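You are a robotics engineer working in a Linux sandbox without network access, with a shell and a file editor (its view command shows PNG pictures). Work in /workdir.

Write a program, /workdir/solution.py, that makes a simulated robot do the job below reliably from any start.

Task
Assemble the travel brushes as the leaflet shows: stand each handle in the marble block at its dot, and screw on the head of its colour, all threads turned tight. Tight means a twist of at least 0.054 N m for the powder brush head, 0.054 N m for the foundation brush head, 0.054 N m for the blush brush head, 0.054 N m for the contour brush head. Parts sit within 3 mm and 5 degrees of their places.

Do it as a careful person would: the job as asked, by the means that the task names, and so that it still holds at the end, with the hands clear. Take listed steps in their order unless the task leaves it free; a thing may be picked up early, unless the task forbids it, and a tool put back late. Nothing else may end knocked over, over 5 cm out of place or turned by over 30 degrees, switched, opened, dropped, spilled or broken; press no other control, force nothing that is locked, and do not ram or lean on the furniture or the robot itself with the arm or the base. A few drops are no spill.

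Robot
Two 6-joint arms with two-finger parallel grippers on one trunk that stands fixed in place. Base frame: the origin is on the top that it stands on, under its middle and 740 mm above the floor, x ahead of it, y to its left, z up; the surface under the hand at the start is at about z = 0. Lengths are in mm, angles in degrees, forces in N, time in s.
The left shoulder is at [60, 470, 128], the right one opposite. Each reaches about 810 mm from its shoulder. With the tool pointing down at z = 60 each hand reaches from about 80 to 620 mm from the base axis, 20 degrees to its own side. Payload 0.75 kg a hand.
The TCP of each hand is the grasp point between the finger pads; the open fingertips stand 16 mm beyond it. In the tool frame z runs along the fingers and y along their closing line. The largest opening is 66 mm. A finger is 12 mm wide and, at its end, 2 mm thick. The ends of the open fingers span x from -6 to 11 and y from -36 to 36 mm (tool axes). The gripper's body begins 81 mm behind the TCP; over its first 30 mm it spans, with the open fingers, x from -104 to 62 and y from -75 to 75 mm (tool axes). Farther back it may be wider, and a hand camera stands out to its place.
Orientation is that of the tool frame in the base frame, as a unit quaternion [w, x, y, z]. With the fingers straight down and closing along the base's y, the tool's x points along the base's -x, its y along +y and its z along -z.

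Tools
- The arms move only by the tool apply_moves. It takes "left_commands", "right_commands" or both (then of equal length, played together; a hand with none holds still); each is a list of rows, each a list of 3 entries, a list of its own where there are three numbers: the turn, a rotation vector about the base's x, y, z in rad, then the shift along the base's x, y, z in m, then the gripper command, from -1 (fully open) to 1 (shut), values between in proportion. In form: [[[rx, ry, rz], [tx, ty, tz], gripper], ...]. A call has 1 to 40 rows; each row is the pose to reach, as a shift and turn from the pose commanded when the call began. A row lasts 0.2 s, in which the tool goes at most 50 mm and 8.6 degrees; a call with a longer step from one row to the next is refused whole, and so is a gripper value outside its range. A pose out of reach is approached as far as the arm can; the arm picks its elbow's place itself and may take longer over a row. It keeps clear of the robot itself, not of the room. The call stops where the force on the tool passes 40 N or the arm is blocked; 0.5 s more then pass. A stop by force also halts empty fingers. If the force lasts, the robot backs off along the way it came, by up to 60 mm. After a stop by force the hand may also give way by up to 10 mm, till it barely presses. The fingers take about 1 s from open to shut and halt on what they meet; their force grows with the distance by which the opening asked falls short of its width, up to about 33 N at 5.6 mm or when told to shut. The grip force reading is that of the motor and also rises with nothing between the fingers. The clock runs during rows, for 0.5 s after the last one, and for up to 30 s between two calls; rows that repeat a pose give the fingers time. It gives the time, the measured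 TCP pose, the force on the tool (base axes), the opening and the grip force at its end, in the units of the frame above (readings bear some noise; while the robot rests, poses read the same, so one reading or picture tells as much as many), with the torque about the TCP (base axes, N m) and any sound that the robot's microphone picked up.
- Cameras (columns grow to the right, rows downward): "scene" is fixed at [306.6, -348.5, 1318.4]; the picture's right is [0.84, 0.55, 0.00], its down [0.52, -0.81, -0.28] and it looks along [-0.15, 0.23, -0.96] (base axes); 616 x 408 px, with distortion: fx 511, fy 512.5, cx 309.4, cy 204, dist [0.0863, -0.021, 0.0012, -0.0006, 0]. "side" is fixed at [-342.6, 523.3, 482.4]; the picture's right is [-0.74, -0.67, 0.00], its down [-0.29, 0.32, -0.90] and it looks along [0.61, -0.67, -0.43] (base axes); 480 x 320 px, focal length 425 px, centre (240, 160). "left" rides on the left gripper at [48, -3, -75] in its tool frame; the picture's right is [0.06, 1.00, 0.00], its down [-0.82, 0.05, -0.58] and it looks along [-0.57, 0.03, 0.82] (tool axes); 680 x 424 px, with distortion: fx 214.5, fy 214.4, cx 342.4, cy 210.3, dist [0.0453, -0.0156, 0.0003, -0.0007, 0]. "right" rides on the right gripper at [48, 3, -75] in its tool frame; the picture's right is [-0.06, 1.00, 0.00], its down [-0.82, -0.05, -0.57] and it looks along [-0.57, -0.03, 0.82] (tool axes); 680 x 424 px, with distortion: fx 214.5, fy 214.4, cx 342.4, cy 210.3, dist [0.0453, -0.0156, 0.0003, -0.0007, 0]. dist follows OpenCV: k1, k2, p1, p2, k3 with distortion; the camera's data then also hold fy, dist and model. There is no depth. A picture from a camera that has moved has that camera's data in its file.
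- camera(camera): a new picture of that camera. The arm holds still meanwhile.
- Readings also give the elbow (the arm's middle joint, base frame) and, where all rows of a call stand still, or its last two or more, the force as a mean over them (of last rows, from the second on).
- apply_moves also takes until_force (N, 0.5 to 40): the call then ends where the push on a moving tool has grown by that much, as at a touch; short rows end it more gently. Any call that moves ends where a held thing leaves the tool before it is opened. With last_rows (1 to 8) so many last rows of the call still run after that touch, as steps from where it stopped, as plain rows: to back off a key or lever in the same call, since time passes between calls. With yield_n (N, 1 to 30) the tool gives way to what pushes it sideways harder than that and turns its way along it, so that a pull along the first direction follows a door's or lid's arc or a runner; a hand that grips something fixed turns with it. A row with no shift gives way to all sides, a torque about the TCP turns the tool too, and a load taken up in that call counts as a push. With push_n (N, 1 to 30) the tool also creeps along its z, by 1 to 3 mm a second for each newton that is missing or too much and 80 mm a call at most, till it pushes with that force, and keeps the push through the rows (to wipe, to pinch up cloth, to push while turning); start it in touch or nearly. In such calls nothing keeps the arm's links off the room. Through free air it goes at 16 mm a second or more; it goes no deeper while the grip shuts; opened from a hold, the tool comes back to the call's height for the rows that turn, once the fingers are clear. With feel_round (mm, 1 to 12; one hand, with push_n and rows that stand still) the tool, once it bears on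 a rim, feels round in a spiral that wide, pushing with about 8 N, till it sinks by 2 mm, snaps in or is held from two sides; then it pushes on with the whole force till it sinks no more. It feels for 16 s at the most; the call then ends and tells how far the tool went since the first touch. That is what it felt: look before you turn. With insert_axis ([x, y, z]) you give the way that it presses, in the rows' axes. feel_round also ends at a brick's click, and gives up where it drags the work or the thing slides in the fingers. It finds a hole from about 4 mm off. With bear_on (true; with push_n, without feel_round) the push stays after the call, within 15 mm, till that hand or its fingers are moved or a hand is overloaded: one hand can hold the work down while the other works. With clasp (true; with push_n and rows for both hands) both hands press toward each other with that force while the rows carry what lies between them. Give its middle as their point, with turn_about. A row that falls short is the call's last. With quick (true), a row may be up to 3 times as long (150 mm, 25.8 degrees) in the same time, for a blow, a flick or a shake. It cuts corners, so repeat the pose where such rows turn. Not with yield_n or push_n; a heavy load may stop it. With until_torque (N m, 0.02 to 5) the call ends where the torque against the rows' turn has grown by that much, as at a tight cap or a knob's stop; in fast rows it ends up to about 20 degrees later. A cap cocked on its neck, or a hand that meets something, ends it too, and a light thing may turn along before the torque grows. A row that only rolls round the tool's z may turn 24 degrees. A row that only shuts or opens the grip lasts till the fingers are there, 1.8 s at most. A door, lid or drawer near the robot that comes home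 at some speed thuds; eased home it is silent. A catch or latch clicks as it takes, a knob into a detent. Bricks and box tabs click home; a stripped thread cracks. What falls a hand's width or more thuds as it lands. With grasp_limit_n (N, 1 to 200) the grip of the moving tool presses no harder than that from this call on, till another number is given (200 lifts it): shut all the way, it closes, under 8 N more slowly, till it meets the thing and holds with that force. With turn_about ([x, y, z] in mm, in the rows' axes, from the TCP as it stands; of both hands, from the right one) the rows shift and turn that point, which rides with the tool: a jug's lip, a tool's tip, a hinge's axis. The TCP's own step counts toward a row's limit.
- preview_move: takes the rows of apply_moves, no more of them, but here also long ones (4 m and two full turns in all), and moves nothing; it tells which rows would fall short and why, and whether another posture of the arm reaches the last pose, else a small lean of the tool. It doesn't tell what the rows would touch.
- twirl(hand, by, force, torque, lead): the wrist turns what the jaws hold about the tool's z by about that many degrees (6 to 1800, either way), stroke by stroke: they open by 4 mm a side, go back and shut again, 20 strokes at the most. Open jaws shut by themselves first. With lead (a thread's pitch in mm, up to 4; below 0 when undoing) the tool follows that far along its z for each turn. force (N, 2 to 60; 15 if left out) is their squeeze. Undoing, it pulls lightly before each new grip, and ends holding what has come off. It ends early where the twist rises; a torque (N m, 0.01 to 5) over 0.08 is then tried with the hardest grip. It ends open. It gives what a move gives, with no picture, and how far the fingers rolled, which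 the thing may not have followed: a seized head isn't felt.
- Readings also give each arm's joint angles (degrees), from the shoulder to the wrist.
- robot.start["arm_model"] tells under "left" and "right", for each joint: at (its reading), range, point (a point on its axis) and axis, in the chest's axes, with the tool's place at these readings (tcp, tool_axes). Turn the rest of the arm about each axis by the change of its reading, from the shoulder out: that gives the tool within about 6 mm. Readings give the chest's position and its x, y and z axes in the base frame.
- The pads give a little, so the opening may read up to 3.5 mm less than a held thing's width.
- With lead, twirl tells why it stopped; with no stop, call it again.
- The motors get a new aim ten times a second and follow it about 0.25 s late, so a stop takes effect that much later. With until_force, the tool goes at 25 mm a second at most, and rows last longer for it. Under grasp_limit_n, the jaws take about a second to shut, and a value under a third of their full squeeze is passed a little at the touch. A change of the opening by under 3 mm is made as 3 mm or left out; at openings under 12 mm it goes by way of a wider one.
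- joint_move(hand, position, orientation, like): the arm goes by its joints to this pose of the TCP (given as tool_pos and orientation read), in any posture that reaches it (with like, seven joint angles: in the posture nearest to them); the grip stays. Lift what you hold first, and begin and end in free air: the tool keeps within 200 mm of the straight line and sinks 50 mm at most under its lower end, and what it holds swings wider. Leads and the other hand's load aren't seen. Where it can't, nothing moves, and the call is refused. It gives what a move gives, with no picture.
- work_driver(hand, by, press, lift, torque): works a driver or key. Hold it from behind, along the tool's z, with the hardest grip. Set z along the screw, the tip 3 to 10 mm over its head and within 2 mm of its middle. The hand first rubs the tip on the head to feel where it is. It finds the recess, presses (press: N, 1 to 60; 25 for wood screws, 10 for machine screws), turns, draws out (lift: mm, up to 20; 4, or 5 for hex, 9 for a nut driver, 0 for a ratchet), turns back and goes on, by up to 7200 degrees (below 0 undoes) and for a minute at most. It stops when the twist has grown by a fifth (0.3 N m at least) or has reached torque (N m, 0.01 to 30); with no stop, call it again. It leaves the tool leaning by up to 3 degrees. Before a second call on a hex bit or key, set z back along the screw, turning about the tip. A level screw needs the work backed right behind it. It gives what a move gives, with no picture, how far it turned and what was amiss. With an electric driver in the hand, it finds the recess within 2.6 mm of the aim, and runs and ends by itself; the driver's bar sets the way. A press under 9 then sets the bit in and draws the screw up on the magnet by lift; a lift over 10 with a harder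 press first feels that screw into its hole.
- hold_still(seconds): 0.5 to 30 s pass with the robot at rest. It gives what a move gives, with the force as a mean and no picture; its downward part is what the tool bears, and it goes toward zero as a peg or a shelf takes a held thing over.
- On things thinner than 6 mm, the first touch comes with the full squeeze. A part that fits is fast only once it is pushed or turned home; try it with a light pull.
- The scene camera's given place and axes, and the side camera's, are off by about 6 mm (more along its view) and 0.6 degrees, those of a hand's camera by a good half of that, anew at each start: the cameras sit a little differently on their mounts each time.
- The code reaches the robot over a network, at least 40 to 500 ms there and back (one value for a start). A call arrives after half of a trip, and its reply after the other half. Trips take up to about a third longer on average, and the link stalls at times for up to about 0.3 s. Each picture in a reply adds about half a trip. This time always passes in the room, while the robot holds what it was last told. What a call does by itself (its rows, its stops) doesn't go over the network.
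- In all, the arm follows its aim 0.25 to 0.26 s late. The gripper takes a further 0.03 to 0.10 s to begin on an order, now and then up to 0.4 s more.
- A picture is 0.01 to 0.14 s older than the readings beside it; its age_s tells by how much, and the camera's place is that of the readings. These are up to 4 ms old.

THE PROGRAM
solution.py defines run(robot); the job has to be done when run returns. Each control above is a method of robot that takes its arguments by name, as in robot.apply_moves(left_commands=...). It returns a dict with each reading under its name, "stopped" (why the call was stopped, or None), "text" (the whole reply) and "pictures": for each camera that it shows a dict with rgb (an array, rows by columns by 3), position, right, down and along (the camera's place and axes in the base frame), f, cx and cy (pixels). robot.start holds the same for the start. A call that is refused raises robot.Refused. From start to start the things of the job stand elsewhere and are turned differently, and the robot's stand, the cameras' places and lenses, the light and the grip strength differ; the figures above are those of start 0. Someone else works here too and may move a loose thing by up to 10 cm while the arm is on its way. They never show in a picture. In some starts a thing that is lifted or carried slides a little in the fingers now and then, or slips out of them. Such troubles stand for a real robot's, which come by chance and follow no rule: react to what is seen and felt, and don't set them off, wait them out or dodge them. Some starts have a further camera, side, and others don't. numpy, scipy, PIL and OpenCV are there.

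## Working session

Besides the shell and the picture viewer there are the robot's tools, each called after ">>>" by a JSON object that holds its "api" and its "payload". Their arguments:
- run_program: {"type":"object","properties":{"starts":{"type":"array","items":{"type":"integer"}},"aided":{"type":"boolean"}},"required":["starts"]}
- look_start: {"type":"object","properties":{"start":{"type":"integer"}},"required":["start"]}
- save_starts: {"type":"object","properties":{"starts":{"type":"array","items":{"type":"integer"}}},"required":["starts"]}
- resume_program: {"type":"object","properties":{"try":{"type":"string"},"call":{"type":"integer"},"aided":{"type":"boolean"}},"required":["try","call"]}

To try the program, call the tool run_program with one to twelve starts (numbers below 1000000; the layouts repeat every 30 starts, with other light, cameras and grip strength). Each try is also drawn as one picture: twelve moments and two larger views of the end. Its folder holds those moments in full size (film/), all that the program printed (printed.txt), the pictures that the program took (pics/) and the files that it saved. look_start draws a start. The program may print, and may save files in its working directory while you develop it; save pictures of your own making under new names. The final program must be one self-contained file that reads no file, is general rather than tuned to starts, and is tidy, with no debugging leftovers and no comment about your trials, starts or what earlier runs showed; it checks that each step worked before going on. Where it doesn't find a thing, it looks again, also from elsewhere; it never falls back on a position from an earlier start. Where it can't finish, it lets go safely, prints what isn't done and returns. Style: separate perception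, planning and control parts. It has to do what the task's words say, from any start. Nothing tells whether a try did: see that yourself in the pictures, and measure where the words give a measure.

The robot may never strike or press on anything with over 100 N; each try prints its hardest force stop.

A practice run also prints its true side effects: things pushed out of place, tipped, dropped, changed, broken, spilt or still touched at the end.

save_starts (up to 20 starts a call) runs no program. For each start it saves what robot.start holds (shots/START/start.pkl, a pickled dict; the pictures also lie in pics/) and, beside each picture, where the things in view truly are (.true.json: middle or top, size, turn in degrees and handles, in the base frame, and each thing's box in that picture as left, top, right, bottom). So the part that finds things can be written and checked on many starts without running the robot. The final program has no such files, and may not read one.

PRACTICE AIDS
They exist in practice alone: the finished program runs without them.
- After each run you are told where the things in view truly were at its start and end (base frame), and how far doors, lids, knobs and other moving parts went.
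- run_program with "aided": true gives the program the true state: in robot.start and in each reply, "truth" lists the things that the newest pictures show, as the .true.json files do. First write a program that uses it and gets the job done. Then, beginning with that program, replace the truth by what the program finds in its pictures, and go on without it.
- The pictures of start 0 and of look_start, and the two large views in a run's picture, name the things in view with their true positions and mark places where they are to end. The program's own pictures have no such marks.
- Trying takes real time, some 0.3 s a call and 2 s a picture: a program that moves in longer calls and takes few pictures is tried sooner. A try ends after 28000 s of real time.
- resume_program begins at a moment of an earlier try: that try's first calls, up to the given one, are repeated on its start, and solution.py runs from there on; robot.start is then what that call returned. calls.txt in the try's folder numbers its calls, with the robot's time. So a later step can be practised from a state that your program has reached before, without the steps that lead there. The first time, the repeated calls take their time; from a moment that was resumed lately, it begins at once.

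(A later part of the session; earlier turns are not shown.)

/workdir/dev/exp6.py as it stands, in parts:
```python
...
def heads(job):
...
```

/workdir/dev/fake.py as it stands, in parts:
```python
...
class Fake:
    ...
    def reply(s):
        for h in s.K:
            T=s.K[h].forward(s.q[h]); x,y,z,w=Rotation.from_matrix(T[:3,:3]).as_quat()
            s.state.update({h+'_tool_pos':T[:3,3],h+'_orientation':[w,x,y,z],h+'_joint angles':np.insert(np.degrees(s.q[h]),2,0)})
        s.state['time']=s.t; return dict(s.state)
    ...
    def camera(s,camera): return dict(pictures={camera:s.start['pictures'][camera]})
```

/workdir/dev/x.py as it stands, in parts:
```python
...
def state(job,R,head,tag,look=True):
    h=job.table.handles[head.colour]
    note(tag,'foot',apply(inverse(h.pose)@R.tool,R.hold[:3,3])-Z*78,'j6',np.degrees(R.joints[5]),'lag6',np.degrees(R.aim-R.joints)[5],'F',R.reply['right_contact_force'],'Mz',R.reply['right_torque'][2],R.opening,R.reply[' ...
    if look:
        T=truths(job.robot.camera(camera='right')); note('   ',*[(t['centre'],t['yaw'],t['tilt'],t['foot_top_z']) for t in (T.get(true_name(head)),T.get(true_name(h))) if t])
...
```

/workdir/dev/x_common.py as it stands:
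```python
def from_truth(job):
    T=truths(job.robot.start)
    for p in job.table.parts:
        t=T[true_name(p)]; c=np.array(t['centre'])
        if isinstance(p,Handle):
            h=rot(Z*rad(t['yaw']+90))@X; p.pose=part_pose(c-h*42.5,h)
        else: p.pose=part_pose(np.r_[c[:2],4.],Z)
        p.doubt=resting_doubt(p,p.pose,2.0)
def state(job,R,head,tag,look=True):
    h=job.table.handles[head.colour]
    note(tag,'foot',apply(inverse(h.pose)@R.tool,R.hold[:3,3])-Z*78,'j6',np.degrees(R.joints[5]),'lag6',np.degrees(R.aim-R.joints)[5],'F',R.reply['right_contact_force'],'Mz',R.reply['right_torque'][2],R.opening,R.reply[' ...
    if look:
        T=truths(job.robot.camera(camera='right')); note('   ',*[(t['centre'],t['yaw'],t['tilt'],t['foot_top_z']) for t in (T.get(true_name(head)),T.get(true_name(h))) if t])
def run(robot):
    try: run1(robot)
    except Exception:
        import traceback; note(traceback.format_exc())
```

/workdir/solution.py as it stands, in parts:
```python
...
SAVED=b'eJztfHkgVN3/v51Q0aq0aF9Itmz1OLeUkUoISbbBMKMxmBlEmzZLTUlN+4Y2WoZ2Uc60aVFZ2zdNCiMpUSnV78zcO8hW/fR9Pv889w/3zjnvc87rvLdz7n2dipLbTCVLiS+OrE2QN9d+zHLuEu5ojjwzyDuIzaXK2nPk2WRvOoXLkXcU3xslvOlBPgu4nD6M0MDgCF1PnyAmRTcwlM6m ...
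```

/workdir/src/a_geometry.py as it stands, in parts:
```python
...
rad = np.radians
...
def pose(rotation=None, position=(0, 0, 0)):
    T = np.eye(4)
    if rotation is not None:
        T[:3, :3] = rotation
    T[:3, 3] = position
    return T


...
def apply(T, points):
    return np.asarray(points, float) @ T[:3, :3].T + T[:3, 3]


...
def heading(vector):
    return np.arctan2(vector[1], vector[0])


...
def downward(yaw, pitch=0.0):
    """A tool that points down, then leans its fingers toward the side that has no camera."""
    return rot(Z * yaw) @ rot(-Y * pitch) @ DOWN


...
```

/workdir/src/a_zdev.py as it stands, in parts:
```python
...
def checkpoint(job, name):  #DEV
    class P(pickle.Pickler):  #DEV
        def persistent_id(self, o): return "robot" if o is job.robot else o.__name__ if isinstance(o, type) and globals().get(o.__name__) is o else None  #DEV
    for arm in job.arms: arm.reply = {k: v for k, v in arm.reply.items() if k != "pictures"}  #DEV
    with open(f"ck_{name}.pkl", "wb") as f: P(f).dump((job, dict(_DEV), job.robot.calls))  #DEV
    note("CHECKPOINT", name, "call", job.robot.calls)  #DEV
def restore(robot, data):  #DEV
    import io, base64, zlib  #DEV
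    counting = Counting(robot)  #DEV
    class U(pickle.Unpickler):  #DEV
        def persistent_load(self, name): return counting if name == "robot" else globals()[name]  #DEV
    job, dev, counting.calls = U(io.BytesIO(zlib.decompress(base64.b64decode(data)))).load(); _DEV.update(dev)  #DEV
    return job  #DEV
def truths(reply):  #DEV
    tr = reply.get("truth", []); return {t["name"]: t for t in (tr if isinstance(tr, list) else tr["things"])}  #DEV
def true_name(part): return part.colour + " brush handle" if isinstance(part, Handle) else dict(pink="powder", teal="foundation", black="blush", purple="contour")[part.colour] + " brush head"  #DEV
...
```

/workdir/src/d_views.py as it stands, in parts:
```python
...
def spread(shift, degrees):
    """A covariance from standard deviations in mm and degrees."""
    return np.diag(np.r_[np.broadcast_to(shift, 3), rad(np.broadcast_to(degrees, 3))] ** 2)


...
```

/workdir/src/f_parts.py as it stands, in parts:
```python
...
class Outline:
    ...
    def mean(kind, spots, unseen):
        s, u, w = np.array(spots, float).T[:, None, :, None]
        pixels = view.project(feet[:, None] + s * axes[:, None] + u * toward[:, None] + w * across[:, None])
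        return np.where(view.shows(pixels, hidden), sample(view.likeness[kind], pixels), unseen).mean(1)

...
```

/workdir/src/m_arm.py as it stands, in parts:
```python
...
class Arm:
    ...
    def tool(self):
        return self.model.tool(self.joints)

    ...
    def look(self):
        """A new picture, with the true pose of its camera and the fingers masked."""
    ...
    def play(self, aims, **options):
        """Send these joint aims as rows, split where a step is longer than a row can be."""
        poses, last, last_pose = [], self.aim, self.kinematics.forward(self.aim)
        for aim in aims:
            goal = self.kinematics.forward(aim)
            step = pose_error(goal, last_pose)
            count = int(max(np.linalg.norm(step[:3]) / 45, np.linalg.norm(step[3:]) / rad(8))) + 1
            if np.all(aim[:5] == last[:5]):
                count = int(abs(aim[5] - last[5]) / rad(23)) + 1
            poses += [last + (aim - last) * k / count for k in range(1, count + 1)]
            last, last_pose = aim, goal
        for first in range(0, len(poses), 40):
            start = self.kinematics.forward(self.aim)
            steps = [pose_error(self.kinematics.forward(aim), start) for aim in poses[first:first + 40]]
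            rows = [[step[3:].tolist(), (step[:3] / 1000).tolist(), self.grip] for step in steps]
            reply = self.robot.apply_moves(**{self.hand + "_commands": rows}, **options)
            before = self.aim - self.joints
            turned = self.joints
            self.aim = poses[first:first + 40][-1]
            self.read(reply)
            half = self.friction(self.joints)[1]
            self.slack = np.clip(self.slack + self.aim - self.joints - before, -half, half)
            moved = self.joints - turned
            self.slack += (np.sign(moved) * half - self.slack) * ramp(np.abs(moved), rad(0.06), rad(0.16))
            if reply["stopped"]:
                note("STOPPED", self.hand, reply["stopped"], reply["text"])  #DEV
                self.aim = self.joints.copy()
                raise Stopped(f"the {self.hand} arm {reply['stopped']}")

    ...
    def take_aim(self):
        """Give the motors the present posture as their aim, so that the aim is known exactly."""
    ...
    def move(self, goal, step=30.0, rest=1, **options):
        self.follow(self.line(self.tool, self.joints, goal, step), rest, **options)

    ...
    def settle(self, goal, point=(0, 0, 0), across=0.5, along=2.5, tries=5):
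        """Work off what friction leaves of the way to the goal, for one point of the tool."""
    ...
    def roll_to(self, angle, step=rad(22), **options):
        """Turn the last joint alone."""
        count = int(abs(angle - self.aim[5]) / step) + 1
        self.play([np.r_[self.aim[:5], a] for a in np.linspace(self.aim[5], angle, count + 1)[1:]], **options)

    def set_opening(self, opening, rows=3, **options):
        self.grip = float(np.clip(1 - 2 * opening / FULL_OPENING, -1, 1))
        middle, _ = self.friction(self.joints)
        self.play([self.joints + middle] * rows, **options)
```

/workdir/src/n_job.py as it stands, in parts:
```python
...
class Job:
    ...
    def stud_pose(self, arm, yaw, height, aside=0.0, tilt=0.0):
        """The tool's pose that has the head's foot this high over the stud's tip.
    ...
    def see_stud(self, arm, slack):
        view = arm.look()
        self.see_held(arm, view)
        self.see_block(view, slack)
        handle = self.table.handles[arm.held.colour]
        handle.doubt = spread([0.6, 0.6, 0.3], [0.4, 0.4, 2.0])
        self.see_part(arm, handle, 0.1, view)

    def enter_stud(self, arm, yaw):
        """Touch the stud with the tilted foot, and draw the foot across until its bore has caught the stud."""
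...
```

View /workdir/runs/021_start20/film.png

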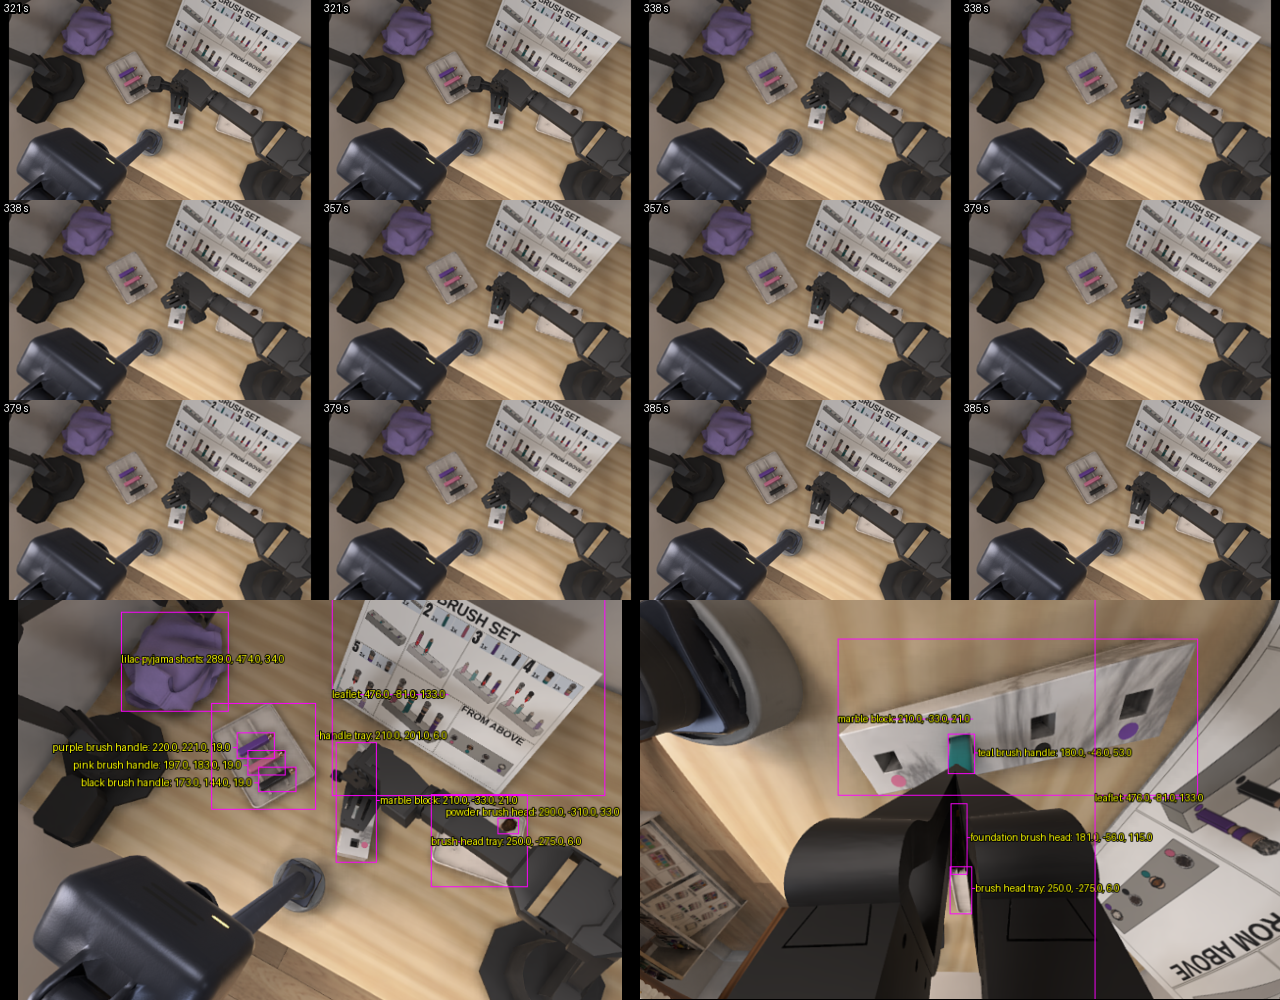

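```bash
cd /workdir; grep "turned\|open" runs/021_start20/log.txt | cut -c1-60 | head -4
cat > dev/exp8.py <<'EOF'
def run1(robot):
    job=restore(robot,SAVED); L,R=job.arms; head=job.table.heads['teal']; yaw=heading(-R.tool[:3,0]); h=job.table.handles['teal']
    head.doubt=spread(2,.5)
    for k in range(4):
        R.move(job.stud_pose(R,yaw,14,0,0)@pose(None,X*-12),step=8); job.see_stud(R,1.5)
        ok=job.enter_stud(R,yaw); T=truths(job.robot.camera(camera='right'))
        if T[true_name(head)]['foot_top_z'][0]<91: break
        R.move(job.stud_pose(R,yaw,8),step=5)
    else: return
    def centre():
        top=pose(downward(heading(-R.tool[:3,0])),apply(h.pose,Z*(80+22))); R.move(top); R.settle(top)
    def opn(): R.grip=1-2*32/66; R.play([R.aim]*2)
    R.set_opening(32); centre(); state(job,R,head,'open')
    for stroke in range(6):
        R.roll_to(rad(-160)); R.look(); R.grip=1.; R.play([R.aim]*2,grasp_limit_n=17)
        try: R.roll_to(rad(160),rad(15),until_torque=.06); stop=False
        except Stopped: stop=True
        state(job,R,head,f'turned {stop}'); opn()
        if stop:
            R.take_aim(); centre(); ms=[]
            if R.aim[5]>rad(100): R.roll_to(rad(60))
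            for k in range(4):
                R.grip=1.; R.play([R.aim]*2); R.roll_to(R.aim[5]+rad(12),rad(5)); ms.append(R.reply['right_torque'][2]); state(job,R,head,'check',k in(0,3)); opn()
            if np.mean(ms)>.09: break
    checkpoint(job,'tight')
    for limit in (4,6,8,10,12,15):
        R.grip=1.; R.play([R.aim]*3,grasp_limit_n=limit); R.roll_to(R.aim[5]-rad(14),rad(4)); state(job,R,head,f'undo {limit}'); opn()
EOF
sed -i 's/note("STOPPED", self.hand, reply\["stopped"\], reply\["text"\])/note("STOPPED", self.hand, reply["stopped"][:110], reply[self.hand + "_contact_force"], np.degrees(self.joints))/' src/m_arm.py
cat dev/x_common.py dev/exp8.py > dev/x.py; python3 dev/build.py dev/x.py runs/018_start20/ck_head.pkl
```

```text
337  open foot [ 0.18 -0.46  0.35] j6 -30.08 lag6 -0.03 F [4
344  turned foot [-1.71 -1.35 -0.18] j6 159.69 lag6 0.31 F [
357  turned foot [-1.5  -1.96  2.34] j6 159.29 lag6 0.71 F [
371  turned foot [-1.65 -2.02  4.17] j6 159.12 lag6 0.88 F [
```

>>> {"api": "resume_program", "payload": {"try": "018_start20", "call": 200, "aided": true}}

```text
start 20: the program ran to its end; ended at 434 s after 80 calls; force stops 0; side effects: none; picture: runs/022_start20/film.png
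truly, at the start (base frame, mm): marble block middle [209.0, -31.0, 18.0], turned 16.0 degrees; pink brush handle middle [197.0, 183.0, 19.0], turned -121.0 degrees; teal brush handle middle [243.0, 260.0, 19.0], turned -121.0 degrees; black brush handle middle [173.0, 144.0, 19.0], turned -121.0 degrees; purple brush handle middle [220.0, 221.0, 19.0], turned -121.0 degrees; powder brush head middle [291.0, -310.0, 33.0], turned -83.0 degrees; foundation brush head middle [211.0, -240.0, 30.0], turned -83.0 degrees; blush brush head middle [280.0, -231.0, 29.0], turned -83.0 degrees; contour brush head middle [221.0, -319.0, 26.0], turned -83.0 degrees; handle tray middle [210.0, 201.0, 6.0], turned -121.0 degrees; leaflet middle [476.0, -81.0, 133.0], turned -98.0 degrees; brush head tray middle [251.0, -275.0, 6.0], turned -83.0 degrees; lilac pyjama shorts middle [289.0, 474.0, 34.0], its own corners (two of the hem, then the upper outer ends) [[279.0, 428.0, 1.0], [408.0, 437.0, 1.0], [407.0, 541.0, 5.0], [259.0, 567.0, 2.0]], the middle of its top edge [365.0, 494.0, 1.0], 18% lying open
truly, at the end (base frame, mm): marble block middle [209.0, -31.0, 18.0], turned 16.0 degrees; pink brush handle middle [197.0, 183.0, 19.0], turned -121.0 degrees; teal brush handle middle [179.0, -39.0, 51.0], turned -162.0 degrees; black brush handle middle [173.0, 144.0, 19.0], turned -121.0 degrees; purple brush handle middle [220.0, 221.0, 19.0], turned -121.0 degrees; powder brush head middle [290.0, -310.0, 33.0], turned -82.0 degrees; foundation brush head middle [179.0, -39.0, 112.0], turned 17.0 degrees; blush brush head middle [279.0, -231.0, 29.0], turned -82.0 degrees; contour brush head middle [221.0, -320.0, 26.0], turned -82.0 degrees; lilac pyjama shorts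 middle [289.0, 474.0, 34.0], its own corners (two of the hem, then the upper outer ends) [[279.0, 428.0, 1.0], [408.0, 437.0, 1.0], [407.0, 541.0, 5.0], [259.0, 567.0, 2.0]], the middle of its top edge [365.0, 494.0, 1.0], 18% lying open; handle tray middle [210.0, 201.0, 6.0], turned -121.0 degrees; brush head tray middle [250.0, -275.0, 6.0], turned -82.0 degrees; leaflet middle [476.0, -81.0, 133.0], turned -98.0 degrees
```

```bash
cd /workdir; grep -v "view\|follow\|block\|nudge" runs/022_start20/log.txt | sed 's/  */ /g; s/, /,/g; s/\.0\b//g; s/F \[[^]]*\]//' | paste -sd' ' | sed 's/ \([0-9]* \(turned\|undo\|check\|open\|enter\|STOP\)\)/\n\1/g' | cut -c1-220
```

```text
323 hold [ 0.57 -0.18 23.65] [ -0.02 0.17 -57.3 ]
330 enter [0.01 1.83 5. ] [-1.3 1.03 0.74] [ 0.13 -3.91 -3.16] [ 1.21 -1.5 -5.56] [-4.4,-17.4,-4]
333 open foot [0.14 0.06 0.57] j6 -30.21 lag6 -0.1  Mz -0.01 31.7 0  333 ([179,-39,116],-8,0,[90,142]) ([179,-39,51],-164,0,[8,93])
345 turned False foot [-1.85 0.37 2.37] j6 159.36 lag6 0.64  Mz 0 18.9 13.4  345 ([177,-38,117],34,1,[91,144]) ([178,-39,53],-165,1,[10,96])
360 turned False foot [-1.82 -0.03 4.32] j6 159.37 lag6 0.63  Mz 0.02 19.2 13.9  360 ([177,-37,116],76,2,[89,142]) ([178,-39,52],-165,2,[10,95])
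372 turned False foot [-2.09 0.05 5.49] j6 159.78 lag6 0.22  Mz 0.02 19.6 13.7  372 ([177,-38,115],117,2,[88,141]) ([178,-39,52],-165,2,[10,95])
382 STOPPED right stopped in row 11 (right hand): the torque grew by the amount asked; the commanded pose is now the measured on [0.6,2.7,1] [ 76.95 19.25 85.6 -1.81 71.49 -11.32]
382 turned True foot [-1.18 -0.88 6.31] j6 -11.32 lag6 0  Mz -0.03 19.8 13.5  382 ([178,-41,113],-8,1,[87,140]) ([179,-40,51],-165,1,[9,94])
392 check foot [-0.01 -1.63 1.06] j6 0.12 lag6 0.57  Mz 0.13 19.4 13.9  392 ([179,-40,112],-12,0,[86,139]) ([179,-39,51],-168,0,[8,93])
396 check foot [-0.01 -1.44 1.29] j6 11.99 lag6 0.7  Mz 0.21 19.2 14.1 
401 check foot [ 0.14 -1.29 1.29] j6 23.89 lag6 0.8  Mz 0.18 19.2 13.6 
405 check foot [ 0.31 -1.21 1.5 ] j6 35.58 lag6 1.11  Mz 0.17 19.4 13.8  405 ([178,-40,112],-12,1,[86,139]) ([179,-39,51],-168,1,[8,93]) 406 CHECKPOINT tight call 256
410 undo 4 foot [ 0.63 -1.29 1.41] j6 22.93 lag6 -0.24  Mz -0.01 19.8 4.2  410 ([179,-40,112],-5,0,[86,139]) ([179,-39,51],-161,0,[8,93])
415 undo 6 foot [ 1.11 -0.81 1.39] j6 9.18 lag6 -0.49  Mz -0.06 19.8 5.8  415 ([179,-40,112],-4,0,[86,139]) ([179,-39,51],-161,0,[8,93])
419 undo 8 foot [ 0.65 -0.47 1.13] j6 -4.81 lag6 -0.5  Mz -0.06 19.6 6.5  419 ([179,-39,112],-4,0,[86,139]) ([179,-39,51],-161,0,[8,93])
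424 undo 10 foot [ 0.51 -0.18 0.6 ] j6 -18.71 lag6 -0.6  Mz -0.06 19.4 9.2  424 ([179,-39,112],-4,0,[86,139]) ([179,-39,51],-161,0,[8,93])
428 undo 12 foot [ 0.53 -0.24 0.41] j6 -32.51 lag6 -0.8  Mz -0.14 19.2 10.6  428 ([180,-39,112],5,0,[86,139]) ([179,-39,50],-160,0,[8,93])
432 undo 15 foot [ 0.57 -0.98 0.06] j6 -46.82 lag6 -0.49  Mz -0.07 19.1 13.4  432 ([180,-39,112],17,1,[86,139]) ([179,-39,51],-161,1,[8,93])
```

```bash
cd /workdir && wc -l src/* && ls dev runs | head -120
```

```text
  103 src/a_geometry.py
   37 src/a_zdev.py
  120 src/c_parts.py
  193 src/d_views.py
   99 src/e_block.py
  171 src/f_parts.py
   31 src/g_table.py
   96 src/h_calibration.py
   77 src/h_tracking.py
   65 src/i_kinematics.py
  196 src/j_planning.py
   34 src/k_grips.py
  198 src/m_arm.py
  272 src/n_job.py
 1692 total
dev:
an1.py
an5.py
arm1.py
blk0.py
blk1.py
blk2.py
build.py
cal0.pkl
cal21.pkl
cal8.pkl
calb0_1.pkl
calb0_2.2.pkl
calb21_1.pkl
calb21_2.2.pkl
calb8_1.pkl
calb8_2.2.pkl
ed.py
exp1.py
exp2.py
exp3.py
exp4.py
exp5.py
exp6.py
exp7.py
exp8.py
fake.py
fing.py
fing2.py
fric.py
geo.py
hshape.py
kin.py
lib0.py
mont.py
mt.pkl
shape.py
t_block.py
t_fake.py
t_search.py
tools.py
vm.py
walls.py
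x.py
x_common.py

runs:
003_start0
004_start0
005_start0
005_start21
005_start8
006_start7
007_start7
008_start0
009_start1
009_start11
009_start13
009_start17
009_start19
009_start20
009_start24
009_start28
009_start3
009_start6
010_start20
010_start7
010_start9
011_start20
011_start7
011_start9
012_start20
012_start9
013_start20
014_start20
015_start20
016_start20
016_start7
016_start9
017_start20
017_start7
017_start9
018_start20
018_start9
019_start20
020_start20
021_start20
022_start20
```

```bash
cd /workdir && cat src/n_job.py
```

```text
# ======================================================================================
# Control: the job
# ======================================================================================


TILT = rad(9)
HEAD_TILT = rad(12)


class Job:
    def __init__(self, robot):
        self.robot = robot
        self.table = Table()
        self.left, self.right = self.arms = Arm(robot, "left"), Arm(robot, "right")
        for arm, other in (self.arms, self.arms[::-1]):
            arm.planner = Planner(arm, other, self.table)

    def travel(self, arm, q, ignore=()):
        arm.follow(arm.planner.route(q, ignore))

    def park(self, arm):
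        side = SIDE[arm.hand]
        self.travel(arm, arm.planner.posture(pose(downward(rad(-20 * side)), (330, 370 * side, 215))))

    def get_bearings(self):
        scene = [View(self.robot.start["pictures"]["scene"])]
        self.table.leaflet = find_leaflet(scene)
        for arm in self.arms:
            arm.take_aim()
            self.park(arm)
            view = arm.picture()
            fit = fit_fingers(view, arm.kinematics.forward(view.joints), arm.opening)
            note("fingers", fit.share, (inverse(fit.pose) @ view.camera)[:3, 3])  #DEV
            arm.model.set_seat(fit, view.camera)
        scene = [View(self.robot.camera(camera="scene")["pictures"]["scene"])]
        self.table.leaflet = find_leaflet(scene)
        calibration = Calibration({arm.hand: arm.model for arm in self.arms})
        views = []
        for arm in self.arms:
            side, whites = SIDE[arm.hand], []
            for yaw, pitch, distance in ((-85, 25, 310), (-90, 5, 240), (-150, 10, 210), (-75, 35, 190), (-10, 10, 210), (-45, 0, 180)):
                middle = np.array([250.0, 30.0, BLOCK_TOP]) if self.table.block is None else self.table.block[:3, 3]
                for back in (0, 30, 60, 100):
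                    q = arm.planner.vantage(middle + Y * side * back, rad(yaw * side), rad(pitch), distance)
                    if q is not None:
                        break
                else:
                    continue
                self.travel(arm, q)
                view = arm.look()
                fit = search_block(view)
                views.append((arm, view))
                note("block", fit and (fit.matched, round(fit.share, 2), fit.pose[:3, 3], np.degrees(heading(fit.pose[:3, 0])).round(1)))  #DEV
                if fit:
                    if not calibration.places:
                        calibration.new_place(fit.pose)
                    calibration.add(arm.hand, view, fit)
                    self.table.set_block(flat_pose(*fit.pose[:2, 3], BLOCK_TOP, heading(fit.pose[:3, 0])))
                    whites.append(marble_colour(view, fit.pose))
            arm.white = np.median(whites, axis=0)
            note("white", np.array(whites).ravel())  #DEV
            calibration.refit()
            self.park(arm)
        self.table.set_block(calibration.block())
        for arm, view in views:
            view.camera = arm.model.tool(view.joints) @ arm.model.mount()
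        self.table.leaflet = find_leaflet(scene + [view for _, view in views])

    # ---- looking

    def other(self, arm):
        return self.left if arm is self.right else self.right

    def see_part(self, arm, part, slack, view=None):
        """Bring a part's pose up to date. It may have shifted by `slack` against this hand's reckoning."""
        view = view or arm.look()
        doubt = part.doubt + spread(slack, slack / 8)
        sighting = follow_part(view, part, doubt, hidden_by(view, self.table.parts, part))
        if sighting.edges < 0.3:
            raise Trouble(f"{part} is not where it was")
        part.pose, part.doubt = sighting.pose, sighting.covariance

    def see_held(self, arm, view):
        """Bring the hold on a part up to date. It counts as unchanged unless a slide fits clearly better."""
        part = arm.held
        part.pose = view.tool @ arm.hold
        to_part = adjoint(inverse(arm.hold))
        still, slid = (follow_part(view, part, part.doubt + to_part @ slack @ to_part.T)
                       for slack in (spread(0.05, 0.05), spread([2.0, 0.05, 3.0], [0.1, 2.5, 0.1])))
        sighting = slid if slid.edges > still.edges + 0.12 else still
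        if sighting.edges < 0.6:
            swung = search_held(view, part, arm.hold)
            sighting = swung if swung.edges > sighting.edges + 0.15 else sighting
            note("SWUNG" * (sighting is swung), swung.colours, swung.edges)  #DEV
        arm.hold, part.doubt = inverse(view.tool) @ sighting.pose, sighting.covariance
        part.pose = arm.tool @ arm.hold
        note("hold", "SLID" * (sighting is slid), arm.hold[:3, 3], arm.hold[:3, 2] * 57.3)  #DEV

    def see_block(self, view, slack):
        fit = follow_block(view, self.table.block, slack, self.table.parts)
        if fit is None:
            raise Trouble("the block is not where it was")
        self.table.set_block(fit.pose)

    # ---- taking

    def shut_on(self, arm, part):
        arm.set_opening(0.0)
        note("grip", arm.hand, arm.opening)  #DEV
        if abs(arm.opening - (2 * part.radius - 1)) > 3:
            raise Trouble(f"the fingers missed {part}")
        hold = inverse(arm.tool) @ part.pose
        axis = unit(hold[:3, 2] * [1, 0, 1])
        R = turn_onto(hold[:3, 2], axis) @ hold[:3, :3]
        if part.square:
            R = R @ rot(Z * wrap(heading(R.T @ Y), np.pi / 2))
        note("hold before centring", hold[:3, 3], hold[:3, 2])  #DEV
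        arm.held, arm.hold = part, pose(R, hold[:3, 3] * [1, 0, 1])
        part.doubt = part.doubt + spread(0.3, 0.3)

    def take_lying(self, arm, part):
        for lean in rad([0, 7, 14, 20]):
            goal = side_grip(part, lean)
            q = arm.planner.posture(backed(goal, 55), None, rad(6))
            if q is not None and arm.planner.clearance(q, arm.planner.shape(38), [part])[0] > 15:
                break
        else:
            raise Trouble(f"no grip on {part}")
        note("lean", np.degrees(lean))  #DEV
        self.travel(arm, q)
        self.see_part(arm, part, 6.0)
        arm.grip = 1 - 2 * 38 / FULL_OPENING
        arm.move(backed(side_grip(part, lean), 25))
        self.see_part(arm, part, 0.5)
        arm.move(side_grip(part, lean), step=10)
        arm.settle(side_grip(part, lean), across=1.2, along=1.5, tries=3)
        self.shut_on(arm, part)
        arm.move(backed(arm.tool, 35), step=12)
        self.see_held(arm, arm.look())

    def take_upright(self, arm, part, yaw, opening, stations):
        """Close in on an upright part by way of these stations, and grip it from above."""
        self.travel(arm, arm.planner.posture(backed(top_grip(part, yaw), *stations[0])))
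        self.see_part(arm, part, 7.0)
        arm.grip = 1 - 2 * opening / FULL_OPENING
        for station in stations[1:]:
            arm.move(backed(top_grip(part, yaw), *station), step=15)
            self.see_part(arm, part, 0.4)
        arm.move(top_grip(part, yaw), step=12)
        self.see_part(arm, part, 0.3)
        arm.settle(top_grip(part, yaw), across=0.7)
        self.shut_on(arm, part)

    def hand_over(self, giver, taker):
        part = giver.held
        goal, seed = offering(giver.hand, giver.hold)
        self.travel(giver, giver.planner.posture(goal, seed))
        self.see_held(giver, giver.look())
        giver.settle(offering(giver.hand, giver.hold)[0], across=5, along=5, tries=2)
        giver.held = None
        self.take_upright(taker, part, rad(90) * SIDE[giver.hand], 44, [(15, 70), (3, 32)])
        giver.set_opening(40)
        giver.move(backed(giver.tool, 70))
        self.see_held(taker, taker.look())
        self.park(giver)

    # ---- placing

    def seat_pose(self, arm, yaw, height, aside=0.0, tilt=0.0):
        """The tool's pose that has the butt this high over the block's top, by its socket.

        With a tilt, one corner of the butt is lowest; `aside` shifts the butt along both faces toward that corner.
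        """
        mouth = self.table.block @ pose(None, SOCKETS[arm.held.colour])
        corner = np.round(mouth[:3, :3].T @ rot(Z * yaw) @ [1, 1, 0])
        place = mouth @ pose(rot(np.cross(Z, corner) * tilt), corner * aside + Z * height)
        tools = [place @ pose(rot(Z * k * np.pi / 2)) @ inverse(arm.hold) for k in range(4)]
        return min(tools, key=lambda tool: abs(wrap(heading(-tool[:3, 0]) - yaw)))

    def butt_place(self, arm):
        return apply(inverse(self.table.block) @ arm.tool, arm.hold[:3, 3]) - SOCKETS[arm.held.colour]

    def hover(self, arm):
        for turn in rad([90, -90]):
            yaw = heading(self.table.block[:3, 0]) + turn
            q = arm.planner.posture(self.seat_pose(arm, yaw, 45, -2, TILT))
            if q is not None and abs(q[5]) < rad(165):
                break
        self.travel(arm, q)
        view = arm.look()
        self.see_held(arm, view)
        self.see_block(view, 7.0)
        arm.move(self.seat_pose(arm, yaw, 14, -2, TILT), step=12)
        return yaw

    def enter_socket(self, arm, yaw):
        """Dip the butt's low corner into the socket, slide it into the socket's corner, and let it down."""
        butt = arm.hold[:3, 3]
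        arm.move(self.seat_pose(arm, yaw, 6, -2, TILT), step=6)
        arm.settle(self.seat_pose(arm, yaw, 6, -2, TILT), butt, across=1.0, along=3.0, tries=3)
        log = [self.butt_place(arm)]  #DEV
        arm.move(self.seat_pose(arm, yaw, -0.5, -2, TILT), step=3)
        log += [self.butt_place(arm)]  #DEV
        arm.pass_through([self.seat_pose(arm, yaw, *stop) for stop in
                          ((-1.5, 0.0, TILT), (-2.0, 2.0, TILT), (-3.5, 2.0, TILT), (-7.0, 0.5, TILT * 0.7))], step=1.5)
        log += [self.butt_place(arm)]  #DEV
        note("enter", *log, arm.reply[arm.hand + "_contact_force"])  #DEV
        return self.butt_place(arm)[2] < -3.0

    def stand_handle(self, arm):
        handle = arm.held
        yaw = self.hover(arm)
        for _ in range(5):
            view = arm.look()
            self.see_held(arm, view)
            self.see_block(view, 1.5)
            if self.enter_socket(arm, yaw):
                break
            arm.move(self.seat_pose(arm, yaw, 14, -2, TILT), step=6)
        else:
            raise Trouble(f"{handle} does not go into its socket")
        arm.pass_through([self.seat_pose(arm, yaw, -10), self.seat_pose(arm, yaw, -SOCKET_DEPTH)], step=3)
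        note("seated", self.butt_place(arm), arm.reply[arm.hand + "_contact_force"])  #DEV
        arm.set_opening(30)
        arm.held, handle.in_place = None, True
        handle.pose = self.table.place_of(handle)
        arm.move(backed(arm.tool, 55), step=15)
        arm.grip = -1.0
        handle.doubt = spread([0.5, 0.5, 0.5], [0.5, 0.5, 2.0])
        view = arm.look()
        self.see_block(view, 2.0)
        self.see_part(arm, handle, 0.1, view)
        tell(self.robot.camera(camera="scene"), handle)  #DEV

    def stud_pose(self, arm, yaw, height, aside=0.0, tilt=0.0):
        """The tool's pose that has the head's foot this high over the stud's tip.

        With a tilt, the foot is lowest by one finger; `aside` shifts it toward that finger.
        """
        tip = apply(self.table.handles[arm.held.colour].pose, Z * HANDLE_LENGTH)
        R = downward(yaw)
        R = turn_onto(R @ arm.hold[:3, 2], self.table.block[:3, 2]) @ R
        across = R[:, 1]
        R = rot(np.cross(Z, across) * tilt) @ R
        return pose(R, tip + Z * height + across * aside - R @ arm.hold[:3, 3])

    def foot_place(self, arm, yaw):
        tip = apply(self.table.handles[arm.held.colour].pose, Z * HANDLE_LENGTH)
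        return (apply(arm.tool, arm.hold[:3, 3]) - tip) @ downward(yaw) * [1, 1, -1]

    def see_stud(self, arm, slack):
        view = arm.look()
        self.see_held(arm, view)
        self.see_block(view, slack)
        handle = self.table.handles[arm.held.colour]
        handle.doubt = spread([0.6, 0.6, 0.3], [0.4, 0.4, 2.0])
        self.see_part(arm, handle, 0.1, view)

    def enter_stud(self, arm, yaw):
        """Touch the stud with the tilted foot, and draw the foot across until its bore has caught the stud."""
        foot = arm.hold[:3, 3]
        arm.move(self.stud_pose(arm, yaw, 5, 2.2, HEAD_TILT), step=6)
        arm.settle(self.stud_pose(arm, yaw, 5, 2.2, HEAD_TILT), foot, across=0.8, along=3.0, tries=3)
        log = [self.foot_place(arm, yaw)]  #DEV
        arm.move(self.stud_pose(arm, yaw, -2.5, 2.2, HEAD_TILT), step=2.5)
        log += [self.foot_place(arm, yaw)]  #DEV
        arm.pass_through([self.stud_pose(arm, yaw, *stop) for stop in ((-5, -6, HEAD_TILT),)], step=1.2)
        log += [self.foot_place(arm, yaw)]  #DEV
        arm.pass_through([self.stud_pose(arm, yaw, *stop) for stop in ((-6, -1, HEAD_TILT / 2), (-6.5, 0, 0))], step=1.2)
        log += [self.foot_place(arm, yaw)]  #DEV
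        note("enter", *log, arm.reply[arm.hand + "_contact_force"])  #DEV
        return self.foot_place(arm, yaw)[2] < -2.0
```

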